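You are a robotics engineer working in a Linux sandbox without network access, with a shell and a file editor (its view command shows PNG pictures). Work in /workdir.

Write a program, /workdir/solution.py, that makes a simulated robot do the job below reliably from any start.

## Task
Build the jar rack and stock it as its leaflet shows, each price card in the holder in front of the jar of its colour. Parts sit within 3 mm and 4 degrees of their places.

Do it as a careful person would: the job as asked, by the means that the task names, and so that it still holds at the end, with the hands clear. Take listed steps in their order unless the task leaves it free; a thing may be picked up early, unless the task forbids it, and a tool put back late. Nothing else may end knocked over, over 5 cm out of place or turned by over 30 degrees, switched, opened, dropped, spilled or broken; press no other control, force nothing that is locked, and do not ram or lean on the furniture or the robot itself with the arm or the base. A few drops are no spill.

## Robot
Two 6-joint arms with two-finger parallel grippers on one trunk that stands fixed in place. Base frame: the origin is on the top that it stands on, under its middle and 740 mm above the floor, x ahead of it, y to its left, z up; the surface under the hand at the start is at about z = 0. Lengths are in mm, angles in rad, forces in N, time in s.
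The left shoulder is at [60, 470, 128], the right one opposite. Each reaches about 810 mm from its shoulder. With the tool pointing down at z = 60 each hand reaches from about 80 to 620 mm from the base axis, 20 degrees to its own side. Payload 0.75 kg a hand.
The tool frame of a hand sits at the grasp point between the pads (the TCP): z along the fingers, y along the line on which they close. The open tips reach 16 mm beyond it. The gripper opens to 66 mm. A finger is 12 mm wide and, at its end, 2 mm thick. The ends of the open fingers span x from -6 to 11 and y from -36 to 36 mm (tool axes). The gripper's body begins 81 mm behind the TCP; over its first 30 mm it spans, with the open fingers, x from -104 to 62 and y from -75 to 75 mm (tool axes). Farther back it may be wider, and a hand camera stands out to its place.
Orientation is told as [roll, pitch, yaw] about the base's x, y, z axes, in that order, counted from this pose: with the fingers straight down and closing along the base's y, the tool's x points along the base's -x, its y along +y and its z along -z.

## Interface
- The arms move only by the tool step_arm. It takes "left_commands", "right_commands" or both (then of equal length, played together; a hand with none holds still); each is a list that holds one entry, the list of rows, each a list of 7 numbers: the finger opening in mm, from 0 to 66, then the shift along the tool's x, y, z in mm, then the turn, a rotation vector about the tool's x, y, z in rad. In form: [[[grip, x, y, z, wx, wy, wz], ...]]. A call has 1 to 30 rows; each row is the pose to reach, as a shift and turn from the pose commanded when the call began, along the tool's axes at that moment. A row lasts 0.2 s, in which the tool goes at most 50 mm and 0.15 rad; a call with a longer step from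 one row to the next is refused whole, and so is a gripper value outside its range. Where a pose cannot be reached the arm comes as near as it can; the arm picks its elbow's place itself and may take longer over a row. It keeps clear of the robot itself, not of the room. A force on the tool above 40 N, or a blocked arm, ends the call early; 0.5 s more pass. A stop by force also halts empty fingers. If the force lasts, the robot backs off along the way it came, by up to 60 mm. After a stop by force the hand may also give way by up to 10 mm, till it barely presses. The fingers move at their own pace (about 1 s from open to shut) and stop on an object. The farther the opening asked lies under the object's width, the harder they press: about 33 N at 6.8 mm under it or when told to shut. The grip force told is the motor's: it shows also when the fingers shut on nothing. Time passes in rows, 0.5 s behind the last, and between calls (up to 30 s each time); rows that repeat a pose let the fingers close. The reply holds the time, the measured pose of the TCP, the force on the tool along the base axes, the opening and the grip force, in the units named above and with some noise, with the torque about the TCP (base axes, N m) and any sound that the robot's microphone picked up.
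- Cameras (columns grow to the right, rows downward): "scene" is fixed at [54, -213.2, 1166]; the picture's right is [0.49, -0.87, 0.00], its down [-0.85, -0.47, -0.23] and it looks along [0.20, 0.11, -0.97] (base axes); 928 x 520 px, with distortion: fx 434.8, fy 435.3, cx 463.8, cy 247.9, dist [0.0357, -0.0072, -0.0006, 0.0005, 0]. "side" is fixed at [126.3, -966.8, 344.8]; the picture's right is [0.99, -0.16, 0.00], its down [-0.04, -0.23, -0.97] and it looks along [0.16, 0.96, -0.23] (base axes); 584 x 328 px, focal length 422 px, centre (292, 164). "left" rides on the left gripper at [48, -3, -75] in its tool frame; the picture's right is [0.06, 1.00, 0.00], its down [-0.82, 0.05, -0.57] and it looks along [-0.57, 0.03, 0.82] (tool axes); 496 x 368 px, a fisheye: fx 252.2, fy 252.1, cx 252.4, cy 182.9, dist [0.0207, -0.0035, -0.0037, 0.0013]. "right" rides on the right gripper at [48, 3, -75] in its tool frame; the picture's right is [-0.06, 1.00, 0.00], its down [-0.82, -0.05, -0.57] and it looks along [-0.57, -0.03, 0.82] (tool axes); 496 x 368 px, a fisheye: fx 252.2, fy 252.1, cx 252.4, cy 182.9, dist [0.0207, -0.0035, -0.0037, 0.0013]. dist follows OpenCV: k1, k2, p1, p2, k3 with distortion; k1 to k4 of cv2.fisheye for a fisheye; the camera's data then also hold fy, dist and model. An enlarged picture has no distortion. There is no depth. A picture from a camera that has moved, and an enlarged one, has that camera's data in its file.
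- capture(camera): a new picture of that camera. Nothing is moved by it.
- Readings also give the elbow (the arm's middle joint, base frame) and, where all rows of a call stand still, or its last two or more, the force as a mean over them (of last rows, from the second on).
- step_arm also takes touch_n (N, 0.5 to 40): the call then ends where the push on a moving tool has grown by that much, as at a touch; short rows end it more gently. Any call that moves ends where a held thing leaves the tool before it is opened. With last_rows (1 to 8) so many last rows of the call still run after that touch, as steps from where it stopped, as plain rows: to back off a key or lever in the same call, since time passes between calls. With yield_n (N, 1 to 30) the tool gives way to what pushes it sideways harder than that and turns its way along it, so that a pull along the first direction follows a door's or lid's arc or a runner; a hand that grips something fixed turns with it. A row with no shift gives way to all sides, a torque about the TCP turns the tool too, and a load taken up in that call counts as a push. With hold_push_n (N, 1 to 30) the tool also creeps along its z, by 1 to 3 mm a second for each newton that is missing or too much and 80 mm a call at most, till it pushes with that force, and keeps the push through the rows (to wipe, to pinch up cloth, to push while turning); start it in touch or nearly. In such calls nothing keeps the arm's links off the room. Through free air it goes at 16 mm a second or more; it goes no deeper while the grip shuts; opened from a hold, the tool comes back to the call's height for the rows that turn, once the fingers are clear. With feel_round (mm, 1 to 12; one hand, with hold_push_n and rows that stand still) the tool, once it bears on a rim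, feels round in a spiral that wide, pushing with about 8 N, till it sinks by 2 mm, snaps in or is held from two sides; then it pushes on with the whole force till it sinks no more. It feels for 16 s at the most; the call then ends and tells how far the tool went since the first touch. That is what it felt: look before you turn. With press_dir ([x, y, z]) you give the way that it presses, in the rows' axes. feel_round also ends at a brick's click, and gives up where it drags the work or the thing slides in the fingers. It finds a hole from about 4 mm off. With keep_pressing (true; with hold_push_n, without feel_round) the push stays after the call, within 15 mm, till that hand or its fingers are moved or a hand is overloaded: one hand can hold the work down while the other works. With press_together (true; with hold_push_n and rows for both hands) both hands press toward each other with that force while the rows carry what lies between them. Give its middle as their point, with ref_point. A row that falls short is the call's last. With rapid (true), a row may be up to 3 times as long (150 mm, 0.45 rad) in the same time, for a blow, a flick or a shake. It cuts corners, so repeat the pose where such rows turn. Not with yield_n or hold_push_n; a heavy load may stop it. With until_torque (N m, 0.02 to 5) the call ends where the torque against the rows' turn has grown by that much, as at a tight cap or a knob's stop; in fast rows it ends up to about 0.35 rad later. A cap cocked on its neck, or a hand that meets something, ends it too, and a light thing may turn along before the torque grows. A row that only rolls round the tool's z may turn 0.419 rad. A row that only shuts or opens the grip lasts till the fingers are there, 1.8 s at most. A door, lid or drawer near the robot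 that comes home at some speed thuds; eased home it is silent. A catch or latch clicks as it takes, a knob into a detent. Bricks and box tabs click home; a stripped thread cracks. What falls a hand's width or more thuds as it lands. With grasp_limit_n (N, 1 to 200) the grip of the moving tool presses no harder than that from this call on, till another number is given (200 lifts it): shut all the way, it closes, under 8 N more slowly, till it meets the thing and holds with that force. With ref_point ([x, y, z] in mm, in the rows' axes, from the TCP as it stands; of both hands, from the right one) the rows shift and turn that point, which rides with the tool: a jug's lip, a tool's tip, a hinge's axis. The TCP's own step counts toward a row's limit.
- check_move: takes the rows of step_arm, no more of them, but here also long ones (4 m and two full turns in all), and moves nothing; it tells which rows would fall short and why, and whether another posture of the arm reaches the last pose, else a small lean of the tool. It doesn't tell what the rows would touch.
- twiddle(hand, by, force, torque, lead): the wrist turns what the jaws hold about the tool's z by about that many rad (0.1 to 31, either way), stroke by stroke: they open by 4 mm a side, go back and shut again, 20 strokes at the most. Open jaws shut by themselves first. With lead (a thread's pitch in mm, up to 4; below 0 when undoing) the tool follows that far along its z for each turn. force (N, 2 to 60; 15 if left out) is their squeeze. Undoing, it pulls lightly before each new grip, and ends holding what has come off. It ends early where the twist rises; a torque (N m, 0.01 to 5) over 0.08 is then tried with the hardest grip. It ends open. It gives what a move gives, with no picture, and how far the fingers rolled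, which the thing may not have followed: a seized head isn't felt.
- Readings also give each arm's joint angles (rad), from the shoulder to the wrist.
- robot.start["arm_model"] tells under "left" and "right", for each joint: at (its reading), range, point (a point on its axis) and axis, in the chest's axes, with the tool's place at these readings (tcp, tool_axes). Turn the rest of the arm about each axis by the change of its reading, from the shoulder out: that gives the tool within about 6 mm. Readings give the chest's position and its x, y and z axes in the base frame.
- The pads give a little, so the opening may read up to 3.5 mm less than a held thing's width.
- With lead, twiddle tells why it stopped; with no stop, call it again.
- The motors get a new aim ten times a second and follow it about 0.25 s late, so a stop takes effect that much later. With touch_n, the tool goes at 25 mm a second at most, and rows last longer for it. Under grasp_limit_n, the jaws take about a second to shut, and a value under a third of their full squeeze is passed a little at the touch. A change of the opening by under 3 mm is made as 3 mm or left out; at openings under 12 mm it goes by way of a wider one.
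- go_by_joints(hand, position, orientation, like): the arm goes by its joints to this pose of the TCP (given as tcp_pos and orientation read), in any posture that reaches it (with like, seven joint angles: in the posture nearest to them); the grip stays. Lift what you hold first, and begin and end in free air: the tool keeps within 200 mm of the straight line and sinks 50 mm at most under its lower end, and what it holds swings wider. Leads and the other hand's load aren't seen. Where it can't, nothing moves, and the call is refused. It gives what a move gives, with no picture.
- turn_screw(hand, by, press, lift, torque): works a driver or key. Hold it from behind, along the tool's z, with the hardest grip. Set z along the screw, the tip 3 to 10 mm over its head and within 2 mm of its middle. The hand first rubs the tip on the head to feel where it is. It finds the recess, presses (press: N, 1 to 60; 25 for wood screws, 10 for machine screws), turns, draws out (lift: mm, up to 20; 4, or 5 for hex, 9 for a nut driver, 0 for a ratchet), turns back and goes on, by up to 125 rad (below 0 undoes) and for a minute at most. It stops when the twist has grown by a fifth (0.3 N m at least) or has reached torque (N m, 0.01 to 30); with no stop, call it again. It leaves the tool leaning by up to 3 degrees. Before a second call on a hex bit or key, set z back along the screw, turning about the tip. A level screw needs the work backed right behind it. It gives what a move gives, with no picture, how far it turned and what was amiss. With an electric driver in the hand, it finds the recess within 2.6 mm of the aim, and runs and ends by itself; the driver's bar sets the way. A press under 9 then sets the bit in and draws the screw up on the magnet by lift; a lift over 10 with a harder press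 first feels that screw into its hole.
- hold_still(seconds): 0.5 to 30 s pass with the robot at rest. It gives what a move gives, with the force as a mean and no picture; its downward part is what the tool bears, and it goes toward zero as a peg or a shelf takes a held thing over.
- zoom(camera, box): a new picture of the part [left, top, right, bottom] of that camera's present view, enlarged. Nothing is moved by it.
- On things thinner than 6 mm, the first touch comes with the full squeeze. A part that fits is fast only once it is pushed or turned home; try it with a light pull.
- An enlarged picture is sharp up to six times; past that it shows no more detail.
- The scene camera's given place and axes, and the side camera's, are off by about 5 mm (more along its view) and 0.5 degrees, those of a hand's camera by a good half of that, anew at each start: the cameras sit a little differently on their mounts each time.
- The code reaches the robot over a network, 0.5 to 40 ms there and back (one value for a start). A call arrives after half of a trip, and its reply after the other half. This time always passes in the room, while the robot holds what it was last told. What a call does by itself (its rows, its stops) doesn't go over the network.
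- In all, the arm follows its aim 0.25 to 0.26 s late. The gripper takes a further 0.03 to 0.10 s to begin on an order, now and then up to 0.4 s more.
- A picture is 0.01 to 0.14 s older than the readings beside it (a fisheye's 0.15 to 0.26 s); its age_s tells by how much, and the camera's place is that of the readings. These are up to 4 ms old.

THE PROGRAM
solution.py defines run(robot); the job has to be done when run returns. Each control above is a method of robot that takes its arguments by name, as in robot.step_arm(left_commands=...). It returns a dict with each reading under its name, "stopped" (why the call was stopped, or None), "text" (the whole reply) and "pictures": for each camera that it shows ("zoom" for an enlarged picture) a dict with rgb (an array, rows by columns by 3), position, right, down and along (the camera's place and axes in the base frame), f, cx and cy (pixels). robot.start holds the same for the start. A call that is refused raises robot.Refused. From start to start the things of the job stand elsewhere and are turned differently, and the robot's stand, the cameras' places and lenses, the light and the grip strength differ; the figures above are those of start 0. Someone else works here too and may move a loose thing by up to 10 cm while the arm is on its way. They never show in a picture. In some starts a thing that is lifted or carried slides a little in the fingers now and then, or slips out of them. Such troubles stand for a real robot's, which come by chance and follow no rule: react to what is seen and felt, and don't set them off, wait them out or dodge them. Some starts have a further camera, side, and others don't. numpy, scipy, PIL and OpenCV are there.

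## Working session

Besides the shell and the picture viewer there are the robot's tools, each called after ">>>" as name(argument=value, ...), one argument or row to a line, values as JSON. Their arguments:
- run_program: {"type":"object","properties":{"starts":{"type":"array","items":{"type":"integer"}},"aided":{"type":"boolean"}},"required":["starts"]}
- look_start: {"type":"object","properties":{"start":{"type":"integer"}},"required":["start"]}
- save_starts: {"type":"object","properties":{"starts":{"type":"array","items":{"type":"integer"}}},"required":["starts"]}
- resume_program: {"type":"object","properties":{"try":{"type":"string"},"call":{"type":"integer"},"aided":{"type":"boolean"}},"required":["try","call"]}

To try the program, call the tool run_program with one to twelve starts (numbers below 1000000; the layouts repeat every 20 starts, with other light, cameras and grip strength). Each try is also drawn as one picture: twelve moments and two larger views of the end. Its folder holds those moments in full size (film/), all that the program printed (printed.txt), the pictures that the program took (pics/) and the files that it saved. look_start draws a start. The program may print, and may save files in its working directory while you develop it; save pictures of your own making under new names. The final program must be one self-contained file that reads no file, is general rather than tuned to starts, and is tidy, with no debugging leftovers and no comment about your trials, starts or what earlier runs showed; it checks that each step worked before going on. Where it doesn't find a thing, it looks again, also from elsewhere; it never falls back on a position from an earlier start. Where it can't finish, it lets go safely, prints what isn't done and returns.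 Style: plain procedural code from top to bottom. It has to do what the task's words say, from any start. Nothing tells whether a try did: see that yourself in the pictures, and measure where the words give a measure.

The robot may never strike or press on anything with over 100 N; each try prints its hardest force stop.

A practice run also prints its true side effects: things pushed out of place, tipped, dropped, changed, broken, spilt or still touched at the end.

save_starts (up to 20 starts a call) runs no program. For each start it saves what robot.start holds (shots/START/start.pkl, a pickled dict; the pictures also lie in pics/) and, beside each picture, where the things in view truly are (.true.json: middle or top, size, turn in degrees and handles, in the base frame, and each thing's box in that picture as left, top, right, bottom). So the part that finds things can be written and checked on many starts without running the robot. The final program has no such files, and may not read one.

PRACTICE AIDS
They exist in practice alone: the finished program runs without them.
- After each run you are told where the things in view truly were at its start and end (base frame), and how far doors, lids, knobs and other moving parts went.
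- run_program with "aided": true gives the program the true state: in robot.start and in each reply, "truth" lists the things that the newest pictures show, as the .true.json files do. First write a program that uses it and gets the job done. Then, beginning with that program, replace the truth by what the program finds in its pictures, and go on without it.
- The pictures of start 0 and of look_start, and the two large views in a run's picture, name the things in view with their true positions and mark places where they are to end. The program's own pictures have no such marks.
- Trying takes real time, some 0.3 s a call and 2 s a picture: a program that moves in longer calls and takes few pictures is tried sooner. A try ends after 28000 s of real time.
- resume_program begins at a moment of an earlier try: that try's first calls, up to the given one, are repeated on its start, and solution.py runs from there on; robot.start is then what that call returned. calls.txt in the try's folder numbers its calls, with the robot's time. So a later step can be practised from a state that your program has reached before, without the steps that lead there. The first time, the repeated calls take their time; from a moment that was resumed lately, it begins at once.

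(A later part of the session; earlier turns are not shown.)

```bash
cd /workdir; cat src/b_see.py
```

```text
# ---------------------------------------------------------------- cameras

CAMERAS = {}  # camera -> its lens, its given pose (on the hand, or in the room) and its white balance


def given_pose(picture):
    U, _, Vt = np.linalg.svd(np.c_[picture['right'], picture['down'], picture['along']])
    return pose(picture['position'], U @ Vt)


def lens(picture):
    size = np.array(np.shape(picture['rgb'])[1::-1])
    return dict({key: picture.get(key) for key in ('f', 'cx', 'cy', 'dist', 'model')},
                fy=picture.get('fy', picture['f']), size=size)


def locate_camera(camera):
    mount = CAMERAS[camera]['mount']
    T, J = locate(camera if camera in SIDE else None)
    block = camera + ' camera' if camera in SIDE else camera
    J[:, AT[block]] = twist(T[:3, :3], (T @ mount)[:3, 3])
    return T @ nudge(STATE[AT[block]], mount[:3, 3]) @ mount, J


def project(view, points):
    p = (points - view['T'][:3, 3]) @ view['T'][:3, :3]
    uv, k = p[..., :2] / np.maximum(p[..., 2:], 1e-3), view['dist']
    if view['model'] == 'fisheye':
        r = norm(p[..., :2], axis=-1, keepdims=True) + 1e-9
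        t = np.minimum(np.arctan2(r, p[..., 2:]), 1.5)
        uv = p[..., :2] / r * t * np.polyval([*k[::-1], 1], t * t)
    elif k is not None:
        r2, mixed = np.minimum((uv * uv).sum(-1, keepdims=True), 3), np.array([k[3], k[2]])
        uv = uv * (np.polyval([k[4], k[1], k[0], 1], r2) + 2 * (uv @ mixed)[..., None]) + r2 * mixed
    return uv * [view['f'], view['fy']] + [view['cx'] - 0.5, view['cy'] - 0.5]


def balance(camera, rgb):
    """Sets a camera's white balance so that the bulk of the picture comes out grey."""
    pixels = np.reshape(rgb, (-1, 3))[::7].astype(float)
    pixels = pixels[(pixels.mean(1) > np.median(pixels)) & (pixels.max(1) < 250)]
    tint = np.median(pixels / pixels.mean(1, keepdims=True), axis=0)
    CAMERAS[camera]['gain'] = np.float32([0.97, 1, 1.03] / tint)


def make_view(camera, picture):
    given = (ARMS[camera]['read'] if camera in SIDE else np.eye(4)) @ CAMERAS[camera]['mount']
    image = cv2.GaussianBlur(np.float32(picture['rgb']), (0, 0), 0.7) * CAMERAS[camera]['gain']
    view = dict(lens(picture), camera=camera, image=image, swing=inv(given) @ given_pose(picture))
    view['T'] = locate_camera(camera)[0] @ view['swing']
    return view


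def snap(robot, camera, points=None, border=12):
    """A new picture: the whole view, or an enlargement round the points."""
    if points is not None:
        view = dict(CAMERAS[camera], T=locate_camera(camera)[0])
        uv, size = project(view, points), view['size']
        low, high = (uv.min(0) - border).clip(0, size), (uv.max(0) + border).clip(0, size)
        aspect = size / size[0] if camera == 'scene' else np.ones(2)
        half = aspect * max(((high - low) / aspect).max(), size[0] / 6) / 2
        if (half < size / 2).all():
            middle = ((low + high) / 2).clip(half, size - half)
            reply = robot.zoom(camera=camera, box=np.r_[middle - half, middle + half].tolist())
            return make_view(camera, reply['pictures']['zoom'])
    return make_view(camera, robot.capture(camera=camera)['pictures'][camera])


# ---------------------------------------------------------------- edges

def chroma(rgb):
    r, g, b = rgb[..., 0], rgb[..., 1], rgb[..., 2]
    return (r - (g + b) / 2 + 0.866j * (g - b)) / (r + g + b + 15)


HUES = chroma(np.array(list(COLOURS.values()), float))
BRIGHTNESS = np.array([2] * len(COLOURS) + list(GREYS.values()))


def likeness(chromas, material):
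    """How well colours match a coloured material, from 0 to 1."""
    ratio = chromas / HUES[material]
    strength = np.abs(ratio)
    match = np.clip((strength - 0.4) / 0.3, 0, 1) * np.clip((0.5 - np.abs(np.angle(ratio))) / 0.25, 0, 1)
    return match * np.where(material == MATERIALS.index('wood'), np.clip((2.2 - strength) / 0.4, 0, 1), 1)


def cast(S, T, eye, rays):
    """Where rays first meet a shape (in lengths of the ray), and on which plane."""
    eye, rays = (eye - T[:3, 3]) @ T[:3, :3], rays @ T[:3, :3] + 1e-12
    depth, plane = np.full(len(rays), np.inf), np.zeros(len(rays), int)
    crossings = (S['bounds'][:, None] - eye) / rays
    k = np.flatnonzero(crossings.min(0).max(1).clip(0) <= crossings.max(0).min(1))
    if len(k):
        slope = np.float32(rays[k] @ S['normal'].T) + np.float32(1e-12)
        t = np.float32(S['offset'] - S['normal'] @ eye) / slope
        inward = np.where(slope < 0, t, -np.inf)
        enter = np.maximum.reduceat(inward, S['first'], 1)
        enter[(enter > np.minimum.reduceat(np.where(slope > 0, t, np.inf), S['first'], 1)) | (enter < 0)] = np.inf
        depth[k] = enter.min(1)
        plane[k] = np.where(S['piece'] == enter.argmin(1)[:, None], inward, -np.inf).argmax(1)
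    return depth, plane


def hidden(eye, points, middles, radii):
    """Which of the points lie behind one of the balls."""
    clear = norm(middles - eye, axis=1) > radii + 10
    middles, radii, reach = middles[clear] - eye, radii[clear], norm(points - eye, axis=1)[:, None]
    along = (points - eye) @ middles.T / reach
    return (((middles ** 2).sum(1) - along ** 2 < (radii + 2) ** 2) & (along > 0) & (along < reach + radii)).any(1)


def outline(view, names, spacing=6, arms=None):
    """Points on the edges of the named things that the view should show, with what lies on each side."""
    eye, poses, found = view['T'][:3, 3], {name: where(name) for name in THINGS}, []
    for body, name in enumerate(names):
        S, T = SHAPES[name], poses[name]
        sight = S['point'] - (eye - T[:3, 3]) @ T[:3, :3]
        front1, front2 = (sight * S['face1']).sum(1) < 0, (sight * S['face2']).sum(1) < 0
        crease = front1 & front2 & (np.abs((S['face1'] - S['face2']) @ T[2, :3]) > 0.5)
        k = np.flatnonzero(((front1 != front2) | crease) & (S['paint'] != MATERIALS.index('glass')))
        scale = view['f'] * norm(np.cross(sight[k], S['tangent'][k]), axis=1) / (sight[k] ** 2).sum(1)
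        k = k[(S['rank'][k] < 1.5 * scale / spacing) & (S['inset'][k] * scale > 1.5)]
        found.append((np.full(len(k), body), apply(T, S['point'][k]), S['tangent'][k] @ T[:3, :3].T,
                      S['paint'][k], S['edge'][k] + 1000 * body))
    body, X, tangent, paint, edge = map(np.concatenate, zip(*found))
    uv = project(view, X)
    k = (uv > 4).all(1) & (uv < view['size'] - 5).all(1) & ((X - eye) @ view['T'][:3, 2] > 15)
    for middles, radii in arms or map(present_balls, SIDE):
        k[k] = ~hidden(eye, X[k], middles, radii)
    body, X, tangent, paint, edge, uv = (a[k] for a in (body, X, tangent, paint, edge, uv))
    n, reach = len(X), norm(X - eye, axis=1)
    across = np.cross(X - eye, tangent)
    across *= (1.3 * reach / view['f'] / norm(across, axis=1))[:, None]
    rays = np.vstack([X - across, X + across]) - eye
    depth, facing, hit = np.full(2 * n, np.inf), np.ones(2 * n), np.full(2 * n, -1)
    sides = np.full(2 * n, MATERIALS.index('table'))
    for name, T in poses.items():
        S = SHAPES[name]
        t, plane = cast(S, T, eye, rays)
        k = t < depth
        depth[k], facing[k] = t[k], S['normal'][plane[k]] @ T[2, :3]
        sides[k], hit[k] = S['material'][S['piece'][plane[k]]], names.index(name) if name in names else -1
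    beyond, slack = (depth.reshape(2, n) - 1) * reach, np.maximum(2, 5 * reach / view['f'])
    sides, hit, facing = sides.reshape(2, n), hit.reshape(2, n), facing.reshape(2, n) - 0.6 * (beyond > slack + 1)
    own = (hit == body) & (np.abs(beyond) < 3 * slack) & (sides == paint)
    k = own.any(0) & (beyond.min(0) > -slack)
    k &= ((sides[0] != sides[1]) | (np.abs(facing[0] - facing[1]) > 0.5)) & (sides != MATERIALS.index('glass')).all(0)
    A = np.stack([project(view, X[k] + 0.05 * axis) - uv[k] for axis in np.eye(3)], -1) / 0.05
    normal = np.einsum('nij,nj->ni', A, tangent[k])[:, ::-1] * [1, -1]
    normal *= (np.sign(np.einsum('ni,nij,nj->n', normal, A, across[k])) / norm(normal, axis=1))[:, None]
    _, same, count = np.unique(edge[k], return_inverse=True, return_counts=True)
    return dict(body=body[k], point=X[k], uv=uv[k], normal=normal, slope=np.einsum('ni,nij->nj', normal, A),
                sides=sides[:, k], facing=facing[:, k], scale=view['f'] / reach[k], mates=count[same],
                outward=own[0, k] - 1. * own[1, k], telling=np.where(sides[0, k] == sides[1, k], 0.2, 1))


def edge_peaks(view, edges, reach):
    """The places and qualities of fitting edges in the picture, along each point's normal."""
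    line = edges['uv'][:, None] + np.arange(-reach - 3, reach + 4)[:, None] * edges['normal'][:, None]
    along = edges['normal'][:, None, ::-1] * [1, -1]
    rgb = sum(cv2.remap(view['image'], np.float32(line + s * along), None, cv2.INTER_LINEAR,
                        borderMode=cv2.BORDER_REPLICATE) for s in (-1.2, 0, 1.2)) / 3
    sides, chromas, step = edges['sides'][..., None], chroma(rgb), rgb[:, 4:-2] - rgb[:, 2:-4]
    first, second = (likeness(chromas, m % len(HUES)) * (m < len(HUES)) for m in sides)
    same, plain = sides[0] == sides[1], (sides >= len(HUES)).all(0)
    rise = np.where(same, np.diff(edges['facing'], axis=0).T, BRIGHTNESS[sides[1]] - BRIGHTNESS[sides[0]])
    size = np.where(same | plain, (step.mean(2) * np.sign(rise)).clip(0), norm(step, axis=2) / 1.73)
    before, after = np.s_[:, :-6], np.s_[:, 6:]
    grey = np.clip((0.2 - np.abs(chromas)) / 0.06, 0, 1)
    uniform = np.where(plain, grey, first)
    change = np.maximum((first[before] - first[after]) * np.where(sides[1] < len(HUES), 1, 0.3 + 0.7 * grey[after]),
                        (second[after] - second[before]) * np.where(sides[0] < len(HUES), 1, 0.3 + 0.7 * grey[before]))
    trust = np.where(same | plain, np.minimum(uniform[before], uniform[after]), np.clip(1.5 * change, 0, 1))
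    strength = (size * trust / (rgb.mean((1, 2))[:, None] + 25))[:, 1:-1]
    left, centre, right = size[:, :-2], size[:, 1:-1], size[:, 2:]
    peak = (centre >= left) & (centre > right) & (strength > 0.025)
    place = np.arange(1 - reach, reach) + 0.5 * (left - right) / np.minimum(left - 2 * centre + right, -1e-6)
    return place * peak, strength / (strength + 0.08) * peak


def edge_rows(edges, names, camera_J, L):
    """How far each edge point moves along its normal, in pixels, with the whitened state of the
    filter, and as each thing seems to swell a little by blur and glare."""
    rows, J = np.c_[np.cross(edges['point'], edges['slope']), edges['slope']], np.zeros((len(edges['body']), len(STATE)))
    for body in np.unique(edges['body']):
        J[edges['body'] == body] = rows[edges['body'] == body] @ (locate(names[body])[1] - camera_J)
    swell = edges['outward'] * np.hypot(0.4, 0.2 * edges['scale'])
    return np.c_[J @ L, swell[:, None] * (edges['body'][:, None] == np.arange(len(names)))]


def edge_weights(edges):
    return 1 / (0.6 + (0.12 + (0.22 * edges['scale']) ** 2) * edges['mates'] / 2)


def root(covariance):
    values, vectors = np.linalg.eigh(covariance)
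    return vectors * np.sqrt(values.clip(1e-14))


def search(G, here, spread, quality, telling):
    """The state near here under which most edge points meet an edge, bred from random tries."""
    reach, k = (quality.shape[1] + 1) // 2, RANDOM.permutation(len(G))[:350]
    spread, best = spread * (norm(G, axis=0) * spread > 0.7 * np.sqrt(len(G))), here[None]
    gaps = np.abs(np.arange(2 * reach - 1) - np.arange(-12, 13)[:, None]).clip(0, 2 * reach - 2)
    for scale in (1, 0.6, 0.4, 0.25, 0.15, 0.08, 0.04):
        fading = np.exp(-0.5 * (np.arange(-12, 13) / (1.5 + scale * reach / 16)) ** 2)
        smooth = (np.float32(quality[k] * telling[k, None])[:, gaps] * np.float32(fading[:, None])).max(1)
        a, b, c = best[RANDOM.integers(len(best), size=(3, 1200))]
        steps = RANDOM.normal(0, scale * spread, a.shape) * RANDOM.uniform(scale > 0.9, 1.2, (len(a), 1))
        tries = np.vstack([best, a + (b - c) * RANDOM.uniform(-1, 1, (len(a), 1)).clip(0) + steps])
        at = np.clip(np.rint((tries - here) @ G[k].T).astype(int) + reach - 1, 0, 2 * reach - 2)
        score = smooth[np.arange(len(k)), at].sum(1) / telling[k].sum() - 0.002 * (tries ** 2).sum(1)
        best = tries[np.argsort(-score)[:8 + int(60 * scale)]]
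    return best[:4].mean(0)


def fit(view, names):
    """Moves the state so that the things' edges meet the picture. Gives the new covariance and,
    for each thing, the share of its edge points that were met and their number."""
    start, L, white = STATE.copy(), root(COVARIANCE), np.zeros(len(STATE))
    for narrowing in 0.35 ** np.arange(5):
        T, camera_J = locate_camera(view['camera'])
        view['T'] = T @ view['swing']
        edges = outline(view, names)
        n = len(edges['body'])
        if n < 6:
            STATE[:] = start
            return COVARIANCE.copy(), {name: (0, 0) for name in names}
        G = edge_rows(edges, names, camera_J, L)
        sizes, V = np.linalg.eigh(G.T @ G / n)
        V = V[:, sizes > min(1e-4, sizes[-3])]
        G, V = G @ V, V[:len(STATE)]
        here = V.T @ white
        reach = int(np.clip(3 + 2.5 * narrowing * np.percentile(norm(G, axis=1), 85), 5, 80))
        place, quality = edge_peaks(view, edges, reach)
        z = search(G, here, narrowing, quality, edges['telling']) if reach > 8 else here
        for sigma in np.geomspace(max(2, reach / 8), 1, 8):
            odds = quality * np.exp(-0.5 * ((place - (G @ (z - here))[:, None]) / sigma) ** 2)
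            total = odds.sum(1) + 1e-9
            offset = (odds * place).sum(1) / total
            scatter = (odds * (place - offset[:, None]) ** 2).sum(1) / total
            met = total / (total + 0.05) / (1 + scatter / (0.25 * sigma ** 2 + 0.2))
            weighted = G.T * met * edge_weights(edges)
            information = weighted @ G + np.eye(len(z))
            z = np.linalg.solve(information, weighted @ (offset + G @ here))
        white = V @ z
        STATE[:] = start + L @ white
        if reach <= 8 and np.abs(G @ (z - here)).max() < 2.5:
            break
    view.update(edges=edges, met=met)  # dev
    telling = edges['telling'] * (edges['body'] == np.arange(len(names))[:, None])
    shares = dict(zip(names, zip(telling @ met / (telling.sum(1) + 1e-9), telling.sum(1))))
    return COVARIANCE - L @ V @ (np.eye(len(z)) - inv(information)) @ V.T @ L.T, shares


def absorb(view, names=None, least=0.4):
    """Feeds a picture to the filter, leaving out things that are not where they should be."""
    names, start, shares = list(names or THINGS), STATE.copy(), {}
    dump(names)  # dev
    while names:
        covariance, latest = fit(view, names)
        shares.update(latest)
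        amiss = [name for name in names if latest[name][1] > 0 and latest[name][0] < least]
        if sum(latest[name][1] * latest[name][0] for name in amiss) < 3:
            COVARIANCE[:] = covariance
            break
        STATE[:] = start
        names = [name for name in names if name not in amiss]
    trace(view, shares)  # dev
    return shares


# ---------------------------------------------------------------- finding things on the table

GRID = np.stack(np.meshgrid(np.arange(-40, 760, 3.), np.arange(-720, 680, 3.), [0.], indexing='ij'), -1)[:, :, 0]


def patches(view, without, materials, length, width, height, count=3):
    """The best places and turns (up to a half turn) of a rectangle of these materials at this height."""
    points = GRID + UP * height
    uv = project(view, points)
    rgb = cv2.remap(view['image'], np.float32(uv), None, cv2.INTER_LINEAR)
    known = (uv > 0).all(2) & (uv < view['size'] - 1).all(2) & ((GRID[..., 0] < 575) | (GRID[..., 1] > -70))
    known &= GRID[..., 1] < (410 if materials[0] in COLOURS else 680)
    blocked = np.zeros(view['size'][::-1], np.uint8)
    feet = (np.array([shoulder(hand) * [1, 1, 0] for hand in SIDE]), np.full(2, 85.))
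    for middle, radius in zip(*map(np.concatenate, zip(feet, *map(present_balls, SIDE)))):
        if (middle - view['T'][:3, 3]) @ view['T'][:3, 2] > radius + 10:
            size = (radius + 4) * view['f'] / norm(middle - view['T'][:3, 3])
            cv2.circle(blocked, project(view, middle).clip(-1e4, 1e4).astype(int).tolist(), int(size), 1, -1)
    for name in THINGS:
        if name not in without and (materials[0] in GREYS or kind(name) not in ('base', 'shelf')):
            corners = project(view, apply(where(name), SHAPES[name]['hull'])).clip(-1e4, 1e4)
            cv2.fillConvexPoly(blocked, cv2.convexHull(np.int32(corners + 0.5)), 1)
    known &= cv2.remap(blocked, np.float32(uv), None, cv2.INTER_NEAREST) == 0
    if materials[0] in GREYS:
        light = np.log(rgb.mean(2) + 5)
        light = (light - np.median(light[known])) / (0.3 if materials[0] == 'white' else -0.45)
        match = light.clip(-0.5, 1) * (np.abs(chroma(rgb)) < 0.12)
    else:
        match = np.max([likeness(chroma(rgb), MATERIALS.index(m)) * (1 if m == materials[0] else 0.6) for m in materials], 0)
    match, found = np.float32(match * known), []
    inner, outer = (np.rint(np.array([width, length]) / 3).astype(int) + rim for rim in (0, 8))
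    for yaw in np.arange(0, np.pi, 8 / max(length, width)) if length != width else [0]:
        c, s, middle = np.cos(yaw), np.sin(yaw), np.array(match.shape[::-1]) / 2
        M = np.array([[c, s], [-s, c]])
        M = np.c_[M, middle - M @ [270, 270]]
        turned = cv2.warpAffine(match, M, (540, 540), flags=cv2.INTER_LINEAR | cv2.WARP_INVERSE_MAP)
        inside, whole = (cv2.boxFilter(turned, -1, size.tolist(), normalize=False) for size in (inner, outer))
        score = inside / inner.prod() - 0.8 * (whole - inside) / (outer.prod() - inner.prod())
        for _ in range(count):
            _, best, _, at = cv2.minMaxLoc(score)
            cv2.circle(score, at, int(max(length, width) / 8) + 4, -1, -1)
            found.append((best, *(GRID[0, 0, :2] + 3 * (M @ [*at, 1])[::-1]), yaw))
    kept = []
    for best, x, y, yaw in sorted(found, reverse=True):
        if best > 0.15 and all(np.hypot(x - k[1], y - k[2]) > 0.5 * max(width, 50) + 0.1 * length for k in kept):
            kept.append((best, x, y, yaw))
    return kept[:count]
```

```bash
cd /workdir; cat src/c_plan.py
```

```text
# ---------------------------------------------------------------- keeping clear

def fixture(low, high, T=np.eye(4)):
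    return dict(low=np.array([low]), high=np.array([high]), bounds=np.array([low, high])), T


# The camera's pole, the arms' feet, the wall, the leaflet, and the things of the next workplace.
ROOM = [fixture((-60, -35, 0), (35, 35, 1200)), fixture((-60, -45, 0), (48, 45, 60)),
        fixture((750, -1500, 0), (900, 1500, 1200)), fixture((530, 600, 0), (750, 1500, 340)),
        fixture((0, -800, 0), (300, -60, 340), pose((545, 0, 0), turn((0, 0.25, 0)))),
        fixture((200, 585, 0), (750, 1500, 130))]
ROOM += [fixture((-200, y - half, 0), (65 + half, y + half, top)) for y in (-470, 470) for half, top in ((102, 96), (45, 175))]


def scenery(without=()):
    return ROOM + [(SHAPES[name], where(name)) for name in THINGS if name not in without]


def distance(middles, radii, bodies):
    """The least distance of each set of balls from the bodies, up to 40 mm."""
    least = np.full(len(middles), 40.)
    for S, T in bodies:
        local = (middles - T[:3, 3]) @ T[:3, :3]
        row, ball = np.nonzero(np.maximum(S['bounds'][0] - local, local - S['bounds'][1]).max(2) < radii + 40)
        if len(row):
            out = np.maximum(S['low'] - local[row, ball, None], local[row, ball, None] - S['high'])
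            gaps = norm(out.clip(0), axis=2) + out.max(2).clip(None, 0)
            np.minimum.at(least, row, gaps.min(1) - radii[ball])
    return least


def apart(middles, radii, others, other_radii):
    gaps = cdist(middles.reshape(-1, 3), others) - other_radii
    return (gaps.min(1).reshape(len(middles), -1) - radii).min(1)


def clearance(hand, Q, gap, bodies, load=np.zeros((0, 3)), other=None, floor=0):
    """How far the arm and its load keep from the bodies, the table, itself and the other arm."""
    middles, radii = arm_balls(links(hand, Q), gap, load)
    upper, arm = len(UPPER_BALLS), len(UPPER_BALLS) + len(FOREARM_BALLS)
    least = np.minimum(distance(middles[:, upper:], radii[upper:], bodies), (middles[..., 2] - radii).min(1) - floor)
    outer = np.r_[arm:len(radii)][radii[arm:] < 30]
    own = norm(middles[:, outer, None] - middles[:, None, :arm - 2], axis=3) - radii[outer, None] - radii[:arm - 2]
    least = np.minimum(least, own.min((1, 2)) + 5)
    if other is not None:
        near = other[1] > 6
        least = np.minimum(least, apart(middles, radii, other[0][near], other[1][near]) - 5)
    return least


def load_of(hand):
    name = held_by(hand)
    return apply(inv(where(hand)) @ where(name), SHAPES[name]['hull']) if name else np.zeros((0, 3))


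def between(q0, q1, step):
    count = int(np.ceil(np.abs((q1 - q0) * [600, 550, 450, 260, 260, 150]).sum() / step)) + 1
    return np.linspace(q0, q1, count + 1)


EXITS = ((45, 0), (0, 45), (90, 0), (0, 100), (70, 70), (135, 0), (180, 0))


def find_path(hand, goal):
    """Joint angles from here to the goal, well clear of everything (two growing trees)."""
    start, gap, load = ARMS[hand]['q'], ARMS[hand]['gap'], load_of(hand)
    bodies, other = scenery([held_by(hand)]), present_balls(OTHER[hand])
    ends = np.array([start, goal])
    end_room = clearance(hand, ends, gap, bodies, load, other, 45) - 1.5
    end_points = apply(links(hand, ends)[:, 5], np.vstack([np.eye(3) * 100, -UP * 200]))

    def free(q0, q1):
        Q = between(q0, q1, 22)
        points = apply(links(hand, Q)[:, 5], np.vstack([np.eye(3) * 100, -UP * 200]))
        away = norm(points[:, None] - end_points, axis=3).max(2)
        need = np.minimum(26, (end_room + 0.2 * away).min(1))
        return all((clearance(hand, Q[k], gap, bodies, load, other, 45) > need[k]).all()
                   for k in (np.s_[2::5], np.arange(len(Q)) % 5 != 2) if len(Q[k]))

    trees = [[(start, [start])], [(goal, [goal])]]
    path = [start, goal] if free(start, goal) else None
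    for attempt in range(500):
        if path:
            break
        tree, far = trees[attempt % 2], trees[1 - attempt % 2]
        if attempt < 2 * len(EXITS):
            up, back = EXITS[attempt // 2]
            aim = solve(hand, shifted(links(hand, tree[0][0])[0, 5] @ pose((0, 0, -back)), UP * up))[0][0]
        else:
            aim = start + (goal - start) * RANDOM.random() + RANDOM.normal([0, -0.3, -0.1, 0, 0, 0], 0.45)
        aim = aim.clip(LOW + 0.2, HIGH - 0.1)
        q, way = min(tree, key=lambda node: norm(node[0] - aim))
        aim = q + (aim - q) * min(1, RANDOM.uniform(0.25, 1) / (norm(aim - q) + 1e-9))
        if free(q, aim):
            tree.append((aim, way + [aim]))
            for q, rest in sorted(far, key=lambda node: norm(node[0] - aim))[:2]:
                if not path and free(aim, q):
                    path = (way + [aim] + rest[::-1])[::1 - 2 * (attempt % 2)]
    if not path:
        return None
    short = [0]
    while short[-1] < len(path) - 1:
        short.append(next(j for j in range(len(path) - 1, short[-1], -1)
                          if j == short[-1] + 1 or free(path[short[-1]], path[j])))
    return [path[i] for i in short]


# ---------------------------------------------------------------- choosing grips

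def make_grips(name):
    """Poses of the hand on a part, with a cost for each that grows with its lean and its offset."""
    x, y = np.eye(3)[:2]
    spots = {'panel': [((0, 20, 70), x, 0), ((0, 5, 66), x, 0.2), ((0, 38, 72), x, 0.3), ((0, 62, 72), x, 0.8),
                       ((0, 64, 110), x, 1.2), ((0, 64, 150), x, 1.6)],
             'shelf': [((s, 0, z), y, abs(s) / 24 + cost) for s in (0, -PITCH, PITCH) for z, cost in ((12, -2), (15, 0))],
             'sign': [((s, 0, 38), y, abs(s) / 40) for s in (0, -25, 25, -50, 50)],
             'card': [((s, 0, z), y, abs(s) / 20 + cost) for s in (0, -13, 13) for z, cost in ((25, 0), (34, 0.7), (38, 2.3))],
             'jar': [((0, 0, z), turn(UP * a) @ x, cost) for a in np.arange(12) * 15 * DEG for z, cost in ((36, 0), (49, 1.5))]}[kind(name)]
    leans = {'panel': 75, 'shelf': 45, 'sign': 60, 'card': 53, 'jar': 53}[kind(name)]
    grips, costs = [], []
    for (spot, closing, cost), lean, flip in itertools.product(spots, np.arange(-10, 11) * 7.5, (1, -1)):
        along = turn(closing * lean * DEG) @ -UP
        grip = pose(spot - 7 * along, np.c_[np.cross(closing * flip, along), closing * flip, along])
        if abs(lean) <= leans and distance(apply(grip, PALM[:, :3])[None], PALM[:, 3], [(SHAPES[name], np.eye(4))])[0] > 7:
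            grips.append(grip)
            costs.append(cost + (lean / 35) ** 2)
    return np.array(grips), np.array(costs)


GRIPS = {kind(name): make_grips(name) for name in ('panel 1', 'shelf 1', 'sign', 'red card', 'red jar')}
BACK_OFF = pose((0, 0, -45))
RELAY_COST = 5
STANDS_ALONE = ('shelf', 'jar')


def way_cost(hand, name, ways, bodies, least=-1):
    """The cost of ways (candidates by steps by hand poses): infinite where blocked or out of reach."""
    Q, ok = solve(hand, ways)
    Q, ok = Q.reshape(*ways.shape[:2], 6), ok.reshape(ways.shape[:2]).all(1)
    cost = np.full(len(ways), np.inf)
    if ok.any():
        room = clearance(hand, Q[ok].reshape(-1, 6), OPENING[kind(name)], bodies, floor=1.5)
        room = room.reshape(ok.sum(), -1).min(1)
        limit = np.minimum(Q[ok] - LOW, HIGH - Q[ok]).min((1, 2))
        cost[ok] = 4 * np.exp(-room / 4) + 3 * np.exp(-limit / 0.07) + 3 * np.exp((LOW[2] - Q[ok, :, 2].min(1)) / 0.2)
        cost[ok] += np.where((room > least) & (np.ptp(Q[ok], axis=1).max(1) < 1), 0, np.inf)
    return cost


def take_cost(hand, name, T, grips):
    """The cost of taking a part that stands at T with each of the grips."""
    at, lift = T @ grips, UP * LIFT[kind(name)]
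    ways = np.stack([at @ BACK_OFF, at @ pose((0, 0, -20)), at, shifted(at, lift / 2), shifted(at, lift)], 1)
    return way_cost(hand, name, ways, scenery([name]))


def stations(name, seat):
    """A part's poses on its way into a seat: brought there, hovering, and where it is let go."""
    k = kind(name)
    return np.array([seat @ pose(shift) for shift in (ENTRY[k], UP * (RIMS[k][0] + 5), UP * max(0, LAST_AIM[k]))])


def turned_seats(name, seat):
    return [seat @ flat(0, 0, 0, a) for a in (np.arange(24) * 15 * DEG if kind(name) == 'jar' else [0])]


def seat_cost(hand, name, seat, grips, least=-1):
    """The cost of seating a part with each of the grips, and the best turn of the seat for each."""
    seats = np.array(turned_seats(name, seat))
    at = seats[None, :, None] @ stations(name, np.eye(4)) @ grips[:, None, None]
    ways = np.concatenate([at, at[:, :, 2:] @ BACK_OFF], 2).reshape(-1, 4, 4, 4)
    _, first, same = np.unique(ways[:, 2].round(1).reshape(-1, 16) + 0., axis=0, return_index=True, return_inverse=True)
    cost = way_cost(hand, name, ways[first], scenery([name]), least)[same].reshape(len(grips), -1)
    return cost.min(1), seats[cost.argmin(1)]


def grips_fit(name, first, second):
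    """Whether two hands can hold a part at once, and each back off from it."""
    b = hand_balls(OPENING[kind(name)])
    return min(apart(apply(np.array([one, one @ pose((0, 0, -20)), one @ BACK_OFF]), b[:, :3]), b[:, 3],
                     apply(two, b[:, :3]), b[:, 3]).min() for one, two in ((first, second), (second, first))) > 6


def random_poses(count, low, high, tilt):
    T = spin(2, RANDOM.uniform(0, 2 * np.pi, count))
    return shifted(T @ spin(0, RANDOM.normal(0, tilt, count)) @ spin(1, RANDOM.normal(0, tilt, count)),
                   RANDOM.uniform(low, high, (count, 3)))


def meeting(name, giver, given, taken):
    """A pose in the air where one hand can pass a part to the other, or None."""
    taker, gap, bodies = OTHER[giver], OPENING[kind(name)], scenery([name])
    T = random_poses(1500, (170, -130, 170), (460, 130, 340), 0.3) @ pose(-(given + taken)[:3, 3] / 2)
    angles, cost = {}, 3 * (1 - T[:, 2, 2])
    for hand, grip in ((giver, given), (taker, taken)):
        Q, ok = solve(hand, np.stack([T @ grip, T @ grip @ BACK_OFF], 1))
        angles[hand] = Q = Q.reshape(-1, 2, 6)
        cost += np.where(ok.reshape(-1, 2).all(1), np.exp(-np.minimum(Q - LOW, HIGH - Q) / 0.2).sum((1, 2)), np.inf)
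    for i in np.argsort(cost)[:min(40, np.isfinite(cost).sum())]:
        load = apply(inv(given), SHAPES[name]['hull'])
        middles, radii = arm_balls(links(giver, angles[giver][i, 0]), gap)
        if (clearance(giver, angles[giver][i], gap, bodies, load, floor=45).min() > 25
                and clearance(taker, angles[taker][i], gap, bodies, floor=45).min() > 25
                and apart(*arm_balls(links(taker, angles[taker][i]), gap), middles[0], radii).min() > 5):
            return T[i]
    return None


def plan_pass(name, giver, givens, give_cost, seat):
    """The cheapest pair of grips, and a meeting pose, for passing a part on to its seat."""
    grips, cost = GRIPS[kind(name)]
    total = give_cost[:, None] + cost + seat_cost(OTHER[giver], name, seat, grips)[0]
    tried = 0
    for flat_index in np.argsort(total, axis=None)[:min(2500, np.isfinite(total).sum())]:
        i, j = np.unravel_index(flat_index, total.shape)
        if tried < 12 and grips_fit(name, givens[i], grips[j]):
            tried += 1
            T = meeting(name, giver, givens[i], grips[j])
            if T is not None:
                return total[i, j], givens[i], grips[j], T
    return np.inf, None, None, None


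def plan_rest(name, hand, grip, seat=None):
    """A free place on the table for a held part; with a seat, one that the other hand can serve it from."""
    grips, cost = GRIPS[kind(name)]
    bodies, hull = scenery([name]), SHAPES[name]['hull']
    spots = random_poses(1500, (110, -380, 0), (540, 380, 0), 0)
    spots = spots[solve(hand, spots @ pose(ENTRY[kind(name)]) @ grip)[1]]
    spots = spots[distance(apply(spots, hull), np.zeros(len(hull)), bodies) > 28][:150]
    at = spots[:, None] @ stations(name, np.eye(4)) @ grip
    total = way_cost(hand, name, np.concatenate([at, at[:, 2:] @ BACK_OFF], 1), bodies)
    if seat is not None:
        cost = cost + seat_cost(OTHER[hand], name, seat, grips)[0]
        best = np.argsort(cost)[:40]
        order = np.argsort(total + norm(spots[:, :3, 3] - shoulder(OTHER[hand]), axis=1) / 100)
        total[order[25:]] = np.inf
        for i in order[:25]:
            total[i] += (cost[best] + take_cost(OTHER[hand], name, spots[i], grips[best])).min()
    return spots[total.argmin()] if np.isfinite(total).any() else None


def plan_take(name, T, seat):
    """The hand and grip to take a part with: straight to its seat if that is easy, else by a relay."""
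    grips, cost = GRIPS[kind(name)]
    taking = {hand: cost + take_cost(hand, name, T, grips) for hand in SIDE}
    options = []
    for hand in SIDE:
        if np.isfinite(taking[hand]).any():
            total = taking[hand] + seat_cost(hand, name, seat, grips)[0]
            options.append((total.min(), hand, grips[total.argmin()]))
    if options and min(option[0] for option in options) > RELAY_COST:
        for _, hand, _ in list(options):
            if kind(name) in STANDS_ALONE:
                options.append((taking[hand].min() + RELAY_COST + 2, hand, grips[taking[hand].argmin()]))
            else:
                total, grip, _, _ = plan_pass(name, hand, grips, taking[hand], seat)
                options.append((total + RELAY_COST, hand, grip))
    return min(options, key=lambda option: option[0], default=(np.inf, None, None))
```

```bash
cd /workdir; cat src/d_move.py src/e_look.py
```

```text
# ---------------------------------------------------------------- moving

FRICTION = np.array([2.8, 2, 6, 2.2, 2.2, 2.6]) / 1000


def note(reply):
    """Takes the readings from a reply. An arm that has moved has new play in its joints."""
    for hand in SIDE:
        arm = ARMS.setdefault(hand, {})
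        R = Rotation.from_euler('xyz', reply[hand + '_orientation']).as_matrix() @ HAND_DOWN
        read = pose(reply[hand + '_tcp_pos'], R)
        coarse, fine = np.delete(reply[hand + '_joint angles'], 2), unchain(hand, read)[0]
        q = fine if np.abs(fine - coarse).max() < 0.1 else coarse
        relax(hand + ' play', ARM_ERRORS['play'], np.exp(-np.abs(q - arm.get('q', q)).sum()))
        arm.update(q=q, read=read, gap=reply[hand + '_finger_gap'])
    return reply


def begin(start):
    THINGS.clear()
    reset('scene', [0.01] * 3 + [5, 5, 8])
    for hand, error in itertools.product(SIDE, ARM_ERRORS):
        reset(hand + ' ' + error, ARM_ERRORS[error])
    note(start)
    for camera in ('scene', *SIDE):
        picture = start['pictures'][camera]
        mounted_on = ARMS[camera]['read'] if camera in SIDE else np.eye(4)
        CAMERAS[camera] = dict(lens(picture), mount=inv(mounted_on) @ given_pose(picture))
        balance(camera, picture['rgb'])
    for arm in ARMS.values():
        arm.update(command=arm['read'], opening=min(arm['gap'], 66), anchored=False)


def straight(start, end, step):
    """Poses along the straight way, no farther apart than the step."""
    shift, turned = (end - start)[:3, 3], turn_of(end @ inv(start))
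    count = int(max(norm(shift), 330 * norm(turned)) / step) + 1
    return [pose(start[:3, 3] + t * shift, turn(t * turned) @ start[:3, :3]) for t in np.arange(1, count + 1) / count]


def send(robot, hand, poses, **options):
    """Plays poses of the hand, as the motors tell them."""
    arm = ARMS[hand]
    poses = np.concatenate([straight(a, b, 48) for a, b in zip([arm['command'], *poses], poses)])
    while len(poses):
        steps = inv(arm['command']) @ poses[:29]
        turns = turn_of(steps)
        count = np.argmax(np.r_[norm(turns, axis=1) > 2.6, True])
        rows = np.c_[np.full(len(steps), arm['opening']), steps[:, :3, 3], turns][:count].tolist()
        reply = note(robot.step_arm(**{hand + '_commands': [rows + rows[-1:]]}, **options))
        arm['command'], poses = poses[count - 1], poses[count:]
        trace_move(hand, reply, count)  # dev
        if reply['stopped'] or 'out of reach' in reply['text'] or norm((arm['read'] - arm['command'])[:3, 3]) > 45:
            arm.update(command=arm['read'], anchored=False, trim=-lead(arm['q'], 0))
            raise Setback('the %s hand was stopped on its way' % hand)


def grip(robot, hand, opening, **options):
    ARMS[hand]['opening'] = opening
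    send(robot, hand, [ARMS[hand]['command']], **options)


def lead(q, sense):
    """How far the soft joints have to be aimed ahead: for the arm's weight, and for their friction."""
    elbow, forearm = UPPER_ARM * np.sin(q[1] + ELBOW_BEND), FOREARM * np.sin(q[1] + q[2])
    sag = np.array([0, 68 * elbow + 28 * forearm, 28 * forearm, 0, 0, 0]) / 1e6
    return (FRICTION + [0, 0.5 * abs(sag[1]), 0, 0, 0, 0]) * sense - sag


def steer(robot, hand, Q, learning):
    """Leads the joints through the rows of angles, and learns from what they leave over."""
    arm, aims, sense = ARMS[hand], [], 0
    for q, before in zip(Q, [arm['q'], *Q]):
        sense = np.clip(sense + (q - before) / 0.0012, -1, 1)
        arm['trim'] = arm['trim'] * np.exp(-np.abs(q - before).sum() / 1.5)
        aims.append(q + lead(q, sense) + arm['trim'])
    trace_steer(hand, Q, aims, sense)  # dev
    send(robot, hand, chain(hand, aims)[:, 5])
    trace_steer(hand, None, learning)  # dev
    arm['trim'] = arm['trim'] + learning * (Q[-1] - arm['q'])


def miss(hand, target):
    """How far the hand is off the target, in mm, counting its turn as well."""
    T = where(hand)
    return max(norm((T - target)[:3, 3] * [1, 1, 0.5]), 90 * norm(turn_of(target @ inv(T))))


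def glide(robot, hand, target, within=1.0, tries=1, step=8, learning=0.6):
    """Goes straight to the target, and again while the hand is not near enough."""
    for _ in range(tries):
        if miss(hand, target) > within:
            steer(robot, hand, solve(hand, straight(where(hand), target, step))[0], learning)


def go_by_joints(robot, hand, q):
    T = chain(hand, q)[0, 5]
    note(robot.go_by_joints(hand=hand, position=T[:3, 3].tolist(), like=np.insert(q, 2, 0).tolist(),
                            orientation=Rotation.from_matrix(T[:3, :3] @ HAND_DOWN).as_euler('xyz').tolist()))
    ARMS[hand].update(command=T, anchored=True, trim=np.zeros(6))


def travel(robot, hand, target):
    """Takes the hand through free air to the target."""
    Q, ok = solve(hand, target)
    path = find_path(hand, Q[0]) if ok[0] else None
    if path is None:
        raise Setback('no free way for the %s hand' % hand)
    rows = []
    for q0, q1 in zip(path, path[1:]):
        Q = between(q0, q1, 3)
        T = chain(hand, Q)[:, 5]
        length = np.r_[0, np.cumsum(np.maximum(norm(np.diff(T[:, :3, 3], axis=0), axis=1) / 30,
                                               norm(turn_of(inv(T[:-1]) @ T[1:]), axis=1) / 0.11))]
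        ease = np.linspace(0, 1, int(1.2 * length[-1]) + 3)[1:]
        ease -= 0.2 * np.sin(2 * np.pi * ease) / (2 * np.pi)
        rows += list(q0 + (q1 - q0) * np.interp(ease * length[-1], length, np.linspace(0, 1, len(Q)))[:, None])
    steer(robot, hand, rows, 0.6)


def parking(hand, heading=1.1):
    return flat(*shoulder(hand)[:2], 0, -SIDE[hand] * heading) @ pose((270, 0, 290), HAND_DOWN)


def park(robot, hand, heading=1.1):
    if miss(hand, parking(hand, heading)) > 40:
        travel(robot, hand, parking(hand, heading))
    if not ARMS[hand]['anchored']:
        go_by_joints(robot, hand, ARMS[hand]['q'])


def rise(robot):
    """Lifts both hands from where they start and swings them out of the scene camera's way."""
    for hand in SIDE:
        T = ARMS[hand]['read']
        inward = (shoulder(hand) - T[:3, 3]) * [1, 1, 0]
        send(robot, hand, straight(T, shifted(T, UP * max(0, 340 - T[2, 3]) + inward * max(0, 1 - 430 / norm(inward))), 25))
    for hand in SIDE:
        go_by_joints(robot, hand, unchain(hand, shifted(parking(hand), UP * 30))[0])


# ---------------------------------------------------------------- looking

ON_TABLE = np.array([0.002, 0.002, 0.04, 6, 6, 0.2])
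ON_TABLE_DRIFT = np.array([0, 0, 0.01, 1.5, 1.5, 0])
SEATED = {'panel': (0.002, 0.008, 0.002, 0.25, 0.25, 0.15), 'shelf': (0.004, 0.002, 0.004, 0.6, 0.6, 0.2),
          'sign': (0.03, 0.002, 0.004, 0.7, 0.6, 0.3), 'card': (0.06, 0.01, 0.01, 0.5, 0.4, 0.2),
          'jar': (0.01, 0.01, 0.01, 0.9, 0.9, 0.2)}
FOOTPRINT = {'base': (['dark'], 290, 170, 18), 'shelf': (['white'], 280, 58, 8),
             'panel stand': (['wood', 'orange'], 120, 165, 15), 'sign stand': (['wood'], 140, 44, 15),
             'card stand': (['wood', *SWEETS], 205, 70, 12)}
FOOTPRINT.update({colour + ' jar': ([colour], 36, 36, 58) for colour in SWEETS})
CONTENTS = {'panel stand': {'panel 1': flat(-35, 0, 10), 'panel 2': flat(35, 0, 10)}, 'sign stand': {'sign': flat(0, 0, 8)}}
CARD_PLACES = [flat(x, y, 8) for y in (-22.3, 22.3) for x in (-68, 0, 68)]


def family(name):
    return [name] + [member for child, thing in THINGS.items() if thing['parent'] == name for member in family(child)]


def carrier(name):
    """The thing on the table, or in a hand, that a thing rides on."""
    parent = THINGS[name]['parent']
    return carrier(parent) if parent in THINGS else name


def unsettle(name, share=1.):
    """Allows for a thing, and all that it rests on, to have shifted a little."""
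    parent = THINGS[name]['parent']
    if parent is None:
        loosen(name, share * ON_TABLE_DRIFT * [1, 1, kind(name) != 'jar', 1, 1, 1])
    elif parent not in SIDE:
        relax(name, THINGS[name]['sigma'], np.sqrt(1 - share ** 2 / 2))
        unsettle(parent, share)


def hull_of(*names):
    return np.vstack([apply(where(name), SHAPES[name]['hull']) for name in names])


def agreement(pictures, names):
    """The share of the things' edge points that the pictures have met, and their number."""
    share, count = np.array([shares.get(name, (0, 0)) for shares in pictures for name in names]).T
    return share @ count / (count.sum() + 1e-9), count.sum()


def try_guesses(view, name, guesses):
    """Fits a thing from each guess (its parent, pose and spread, or None for where it is held to be)
    and keeps the one that meets the picture best. Gives its number, or None if none of them fits."""
    before, results = (STATE.copy(), COVARIANCE.copy(), dict(THINGS)), []
    for guess in guesses:
        if guess:
            put(name, *guess)
        covariance, shares = fit(view, family(name))
        results.append((*agreement([shares], family(name)), STATE.copy(), covariance, dict(THINGS)))
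        STATE[:], COVARIANCE[:] = before[:2]
        THINGS.update(before[2])
    share, count = np.array([result[:2] for result in results]).T
    score = share * count / (0.7 * count + 0.3 * count.max() + 3) + [0 if guess else 0.1 for guess in guesses]
    log('find', name, *['%.2f/%.0f' % result[:2] for result in results])  # dev
    if score.max() < 0.38:
        return None
    STATE[:], COVARIANCE[:], things = results[score.argmax()][2:]
    THINGS.update(things)
    return score.argmax()


def find_in(robot, view, name):
    """Looks for a thing that stands upright on the table, first in the view and then enlarged."""
    footprint = FOOTPRINT.get(name) or FOOTPRINT[kind(name)]
    for _, x, y, yaw in patches(view, family(name), *footprint):
        poses = [flat(x, y, 0, yaw), flat(x, y, 0, yaw + np.pi)]
        if name in ('sign stand', 'card stand') or kind(name) == 'jar':
            poses = [max(poses, key=lambda T: T[:3, 1] @ T[:3, 3])]
        around = apply(np.array(poses), SHAPES[name]['hull']).reshape(-1, 3)
        close = snap(robot, view['camera'], np.vstack([around, around + UP * (190 if name == 'panel stand' else 20)]))
        if try_guesses(close, name, [(None, T, ON_TABLE * [1, 1, kind(name) != 'jar', 1, 1, 1]) for T in poses]) is not None:
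            return True
    return False


def survey(robot, names):
    """Finds things on the table with the scene camera, moving the arms aside as needed."""
    missing = list(names)
    for heading in (1.1, 0.2, 1.9):
        for hand in SIDE:
            park(robot, hand, heading)
        view = snap(robot, 'scene')
        for name in list(missing):
            if name not in THINGS:
                put(name, None, flat(0, 0, -500), ON_TABLE)
                for part, local in CONTENTS.get(name, {}).items():
                    put(part, name, local, 1.5 * np.array(SEATED[kind(part)]))
            if find_in(robot, view, name):
                missing.remove(name)
        if not missing:
            break
    return missing


def unpin():
    """Lets the scene camera and all that it has found shift together, till the hands have looked."""
    for axis in (3, 4):
        k = [AT[name].start + axis for name in BLOCKS if name == 'scene' or name in THINGS and not THINGS[name]['parent']]
        COVARIANCE[np.ix_(k, k)] += 100


def viewpoints(hand, target, nearest, farthest, count=400, others=None):
    """Reachable and free joint angles from which the hand's camera faces the target."""
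    T = spin(2, RANDOM.uniform(0, 2 * np.pi, count)) @ spin(1, RANDOM.uniform(-1.0, 0.6, count))
    T = T @ spin(0, RANDOM.normal(0, 0.3, count)) @ pose(R=HAND_DOWN)
    sight = CAMERAS[hand]['mount'][:3, 3] + RANDOM.uniform(nearest, farthest, (count, 1)) * [-0.45, 0, 0.89]
    T = shifted(T, target - np.einsum('nij,nj->ni', T[:, :3, :3], sight))
    Q, ok = solve(hand, T)
    Q = Q[ok & (np.minimum(Q - LOW, HIGH - Q).min(1) > 0.08)][:120]
    if len(Q):
        Q = Q[clearance(hand, Q, 66, scenery(), other=others or present_balls(OTHER[hand]), floor=70) > 35]
    return Q


def calibrate(robot, hand):
    """Learns an arm's errors from pictures of the things, taken in widely different postures."""
    names = sorted(THINGS, key=lambda name: norm(where(name)[:3, 3] - shoulder(hand) - [250, SIDE[hand] * 200, 0]))
    targets = [where(name)[:3, 3] for name in ('base', 'sign stand', names[0], names[4]) if name in THINGS]
    Q = np.vstack([viewpoints(hand, target, 300, 420) for target in targets])
    Q = Q[links(hand, Q)[:, 5, 2, 3] > 210]
    chosen = [Q[norm(Q - np.median(Q, 0), axis=1).argmin()]]
    for _ in range(6):
        chosen.append(Q[cdist(Q * [1, 1, 1, 1, 1, 0.5], np.array(chosen) * [1, 1, 1, 1, 1, 0.5]).min(1).argmax()])
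    grip(robot, hand, 66)
    for i, q in enumerate(chosen[:1] + sorted(chosen[1:], key=lambda q: q[5])):
        try:
            travel(robot, hand, links(hand, q)[0, 5])
        except Setback:
            continue
        picture = robot.capture(camera=hand)['pictures'][hand]
        if i == 0:
            balance(hand, picture['rgb'])
        absorb(make_view(hand, picture))
    park(robot, hand)


def read_cards(robot):
    """Tells which card stands in which place of their stand, by a picture from the front."""
    stand = where('card stand')
    hand = min(SIDE, key=lambda hand: norm(stand[:3, 3] - shoulder(hand)))
    Q = viewpoints(hand, stand[:3, 3], 200, 300, 1500)
    sights = apply(inv(stand), (links(hand, Q)[:, 5] @ CAMERAS[hand]['mount'])[:, :3, 3])
    travel(robot, hand, links(hand, Q[norm(sights - [0, -170, 180], axis=1).argmin()])[0, 5])
    view = snap(robot, hand, np.vstack([hull_of('card stand'), hull_of('card stand') + UP * 30]))
    absorb(view, ['card stand'])
    face = np.array([(x, -0.8, z) for x in np.arange(-21, 22, 3) for z in (26, 29, 32)])
    uv = project(view, apply(where('card stand') @ np.array(CARD_PLACES), face))
    faces = chroma(cv2.remap(view['image'], np.float32(uv), None, cv2.INTER_LINEAR)).mean(1)
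    match = np.cos(np.angle(faces / HUES[[MATERIALS.index(colour) for colour in SWEETS], None])) * np.abs(faces).clip(0, 0.12)
    for i, place in enumerate(max(itertools.permutations(range(6)), key=lambda order: match[range(6), order].sum())):
        log('card', SWEETS[i], place, match[i, place] / 0.12)  # dev
        put(SWEETS[i] + ' card', 'card stand', CARD_PLACES[place], SEATED['card'])
    absorb(view, family('card stand'))


def spread_rows(name, reference):
    """How the corners of a thing move with the filter's state, seen from the reference."""
    (T, J), (frame, reference_J) = locate(name), locate(reference)
    low, high = SHAPES[name]['bounds']
    corners = apply(T, np.array(list(itertools.product(*zip(low, high * [1, 1, 0.3 if THINGS[name]['parent'] in SIDE else 1])))))
    return np.vstack([np.c_[np.cross(corner, frame[:3, :3].T), frame[:3, :3].T] for corner in corners]) @ (J - reference_J)


def doubt(rows, covariance):
    return np.sqrt(np.einsum('ij,jk,ik->i', rows, covariance, rows, optimize=True).reshape(-1, 3).mean(0)) * [1, 1, 0.6]


def best_viewpoint(hand, name, reference, others):
    """The joint angles from which a picture would tell most about a thing's place on the reference."""
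    arm, rows, L = ARMS[hand], spread_rows(name, reference), root(COVARIANCE)
    names = list({name, *(family(reference) if reference in THINGS else ())})
    target, present, results = hull_of(name).mean(0), dict(arm), []
    for q in [arm['q'], *viewpoints(hand, target, 170, 480, 800, others)[:24]]:
        arm.update(q=q, gap=66)
        T, J = locate_camera(hand)
        view = dict(CAMERAS[hand], T=T)
        view.update({key: 2 * view[key] for key in ('f', 'fy', 'cx', 'cy', 'size')})
        edges = outline(view, names, 10)
        G = edge_rows(edges, names, J, L)
        information = G.T * (0.6 * edge_weights(edges) * edges['telling']) @ G + np.eye(G.shape[1])
        left = norm(doubt(rows @ L, inv(information)[:len(L), :len(L)]))
        results.append((left * (1 if results else 0.8), len(results), q))
    arm.update(present)
    return min(results)[2]


def look_at(robot, camera, name, around=25):
    """Takes a picture of a thing and its surroundings, if the camera can see enough of it."""
    view = dict(CAMERAS[camera], T=locate_camera(camera)[0])
    view.update({key: 4 * view[key] for key in ('f', 'fy', 'cx', 'cy', 'size')})
    points = outline(view, [name], 4)['point']
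    if len(points) < 4:
        return {}
    corners = around * np.array(list(itertools.product((-1, 1), (-1, 1), (-1.5, 0.3))))
    return absorb(snap(robot, camera, (points[:, None] + corners).reshape(-1, 3), 4))


def inspect(robot, name, reference, within, helper=None, others=None):
    """Looks at a thing until its place on the reference is known well enough, if need be from
    a new viewpoint of the helping hand. Returns what each picture has met."""
    seen = [look_at(robot, camera, name) for camera in (*SIDE, 'scene')]
    for _ in range(2 if helper else 0):
        if doubt(spread_rows(name, reference), COVARIANCE).max() < within:
            break
        q = best_viewpoint(helper, name, reference, others)
        if norm(q - ARMS[helper]['q']) < 1e-6:
            break
        try:
            travel(robot, helper, links(helper, q)[0, 5])
        except Setback:
            continue
        if ARMS[helper]['opening'] < 66:
            grip(robot, helper, 66)
        seen += [look_at(robot, camera, name) for camera in (helper, 'scene')]
    log('inspect', name, np.round(agreement(seen, [name]), 1).tolist(), doubt(spread_rows(name, reference), COVARIANCE))  # dev
    return seen
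```

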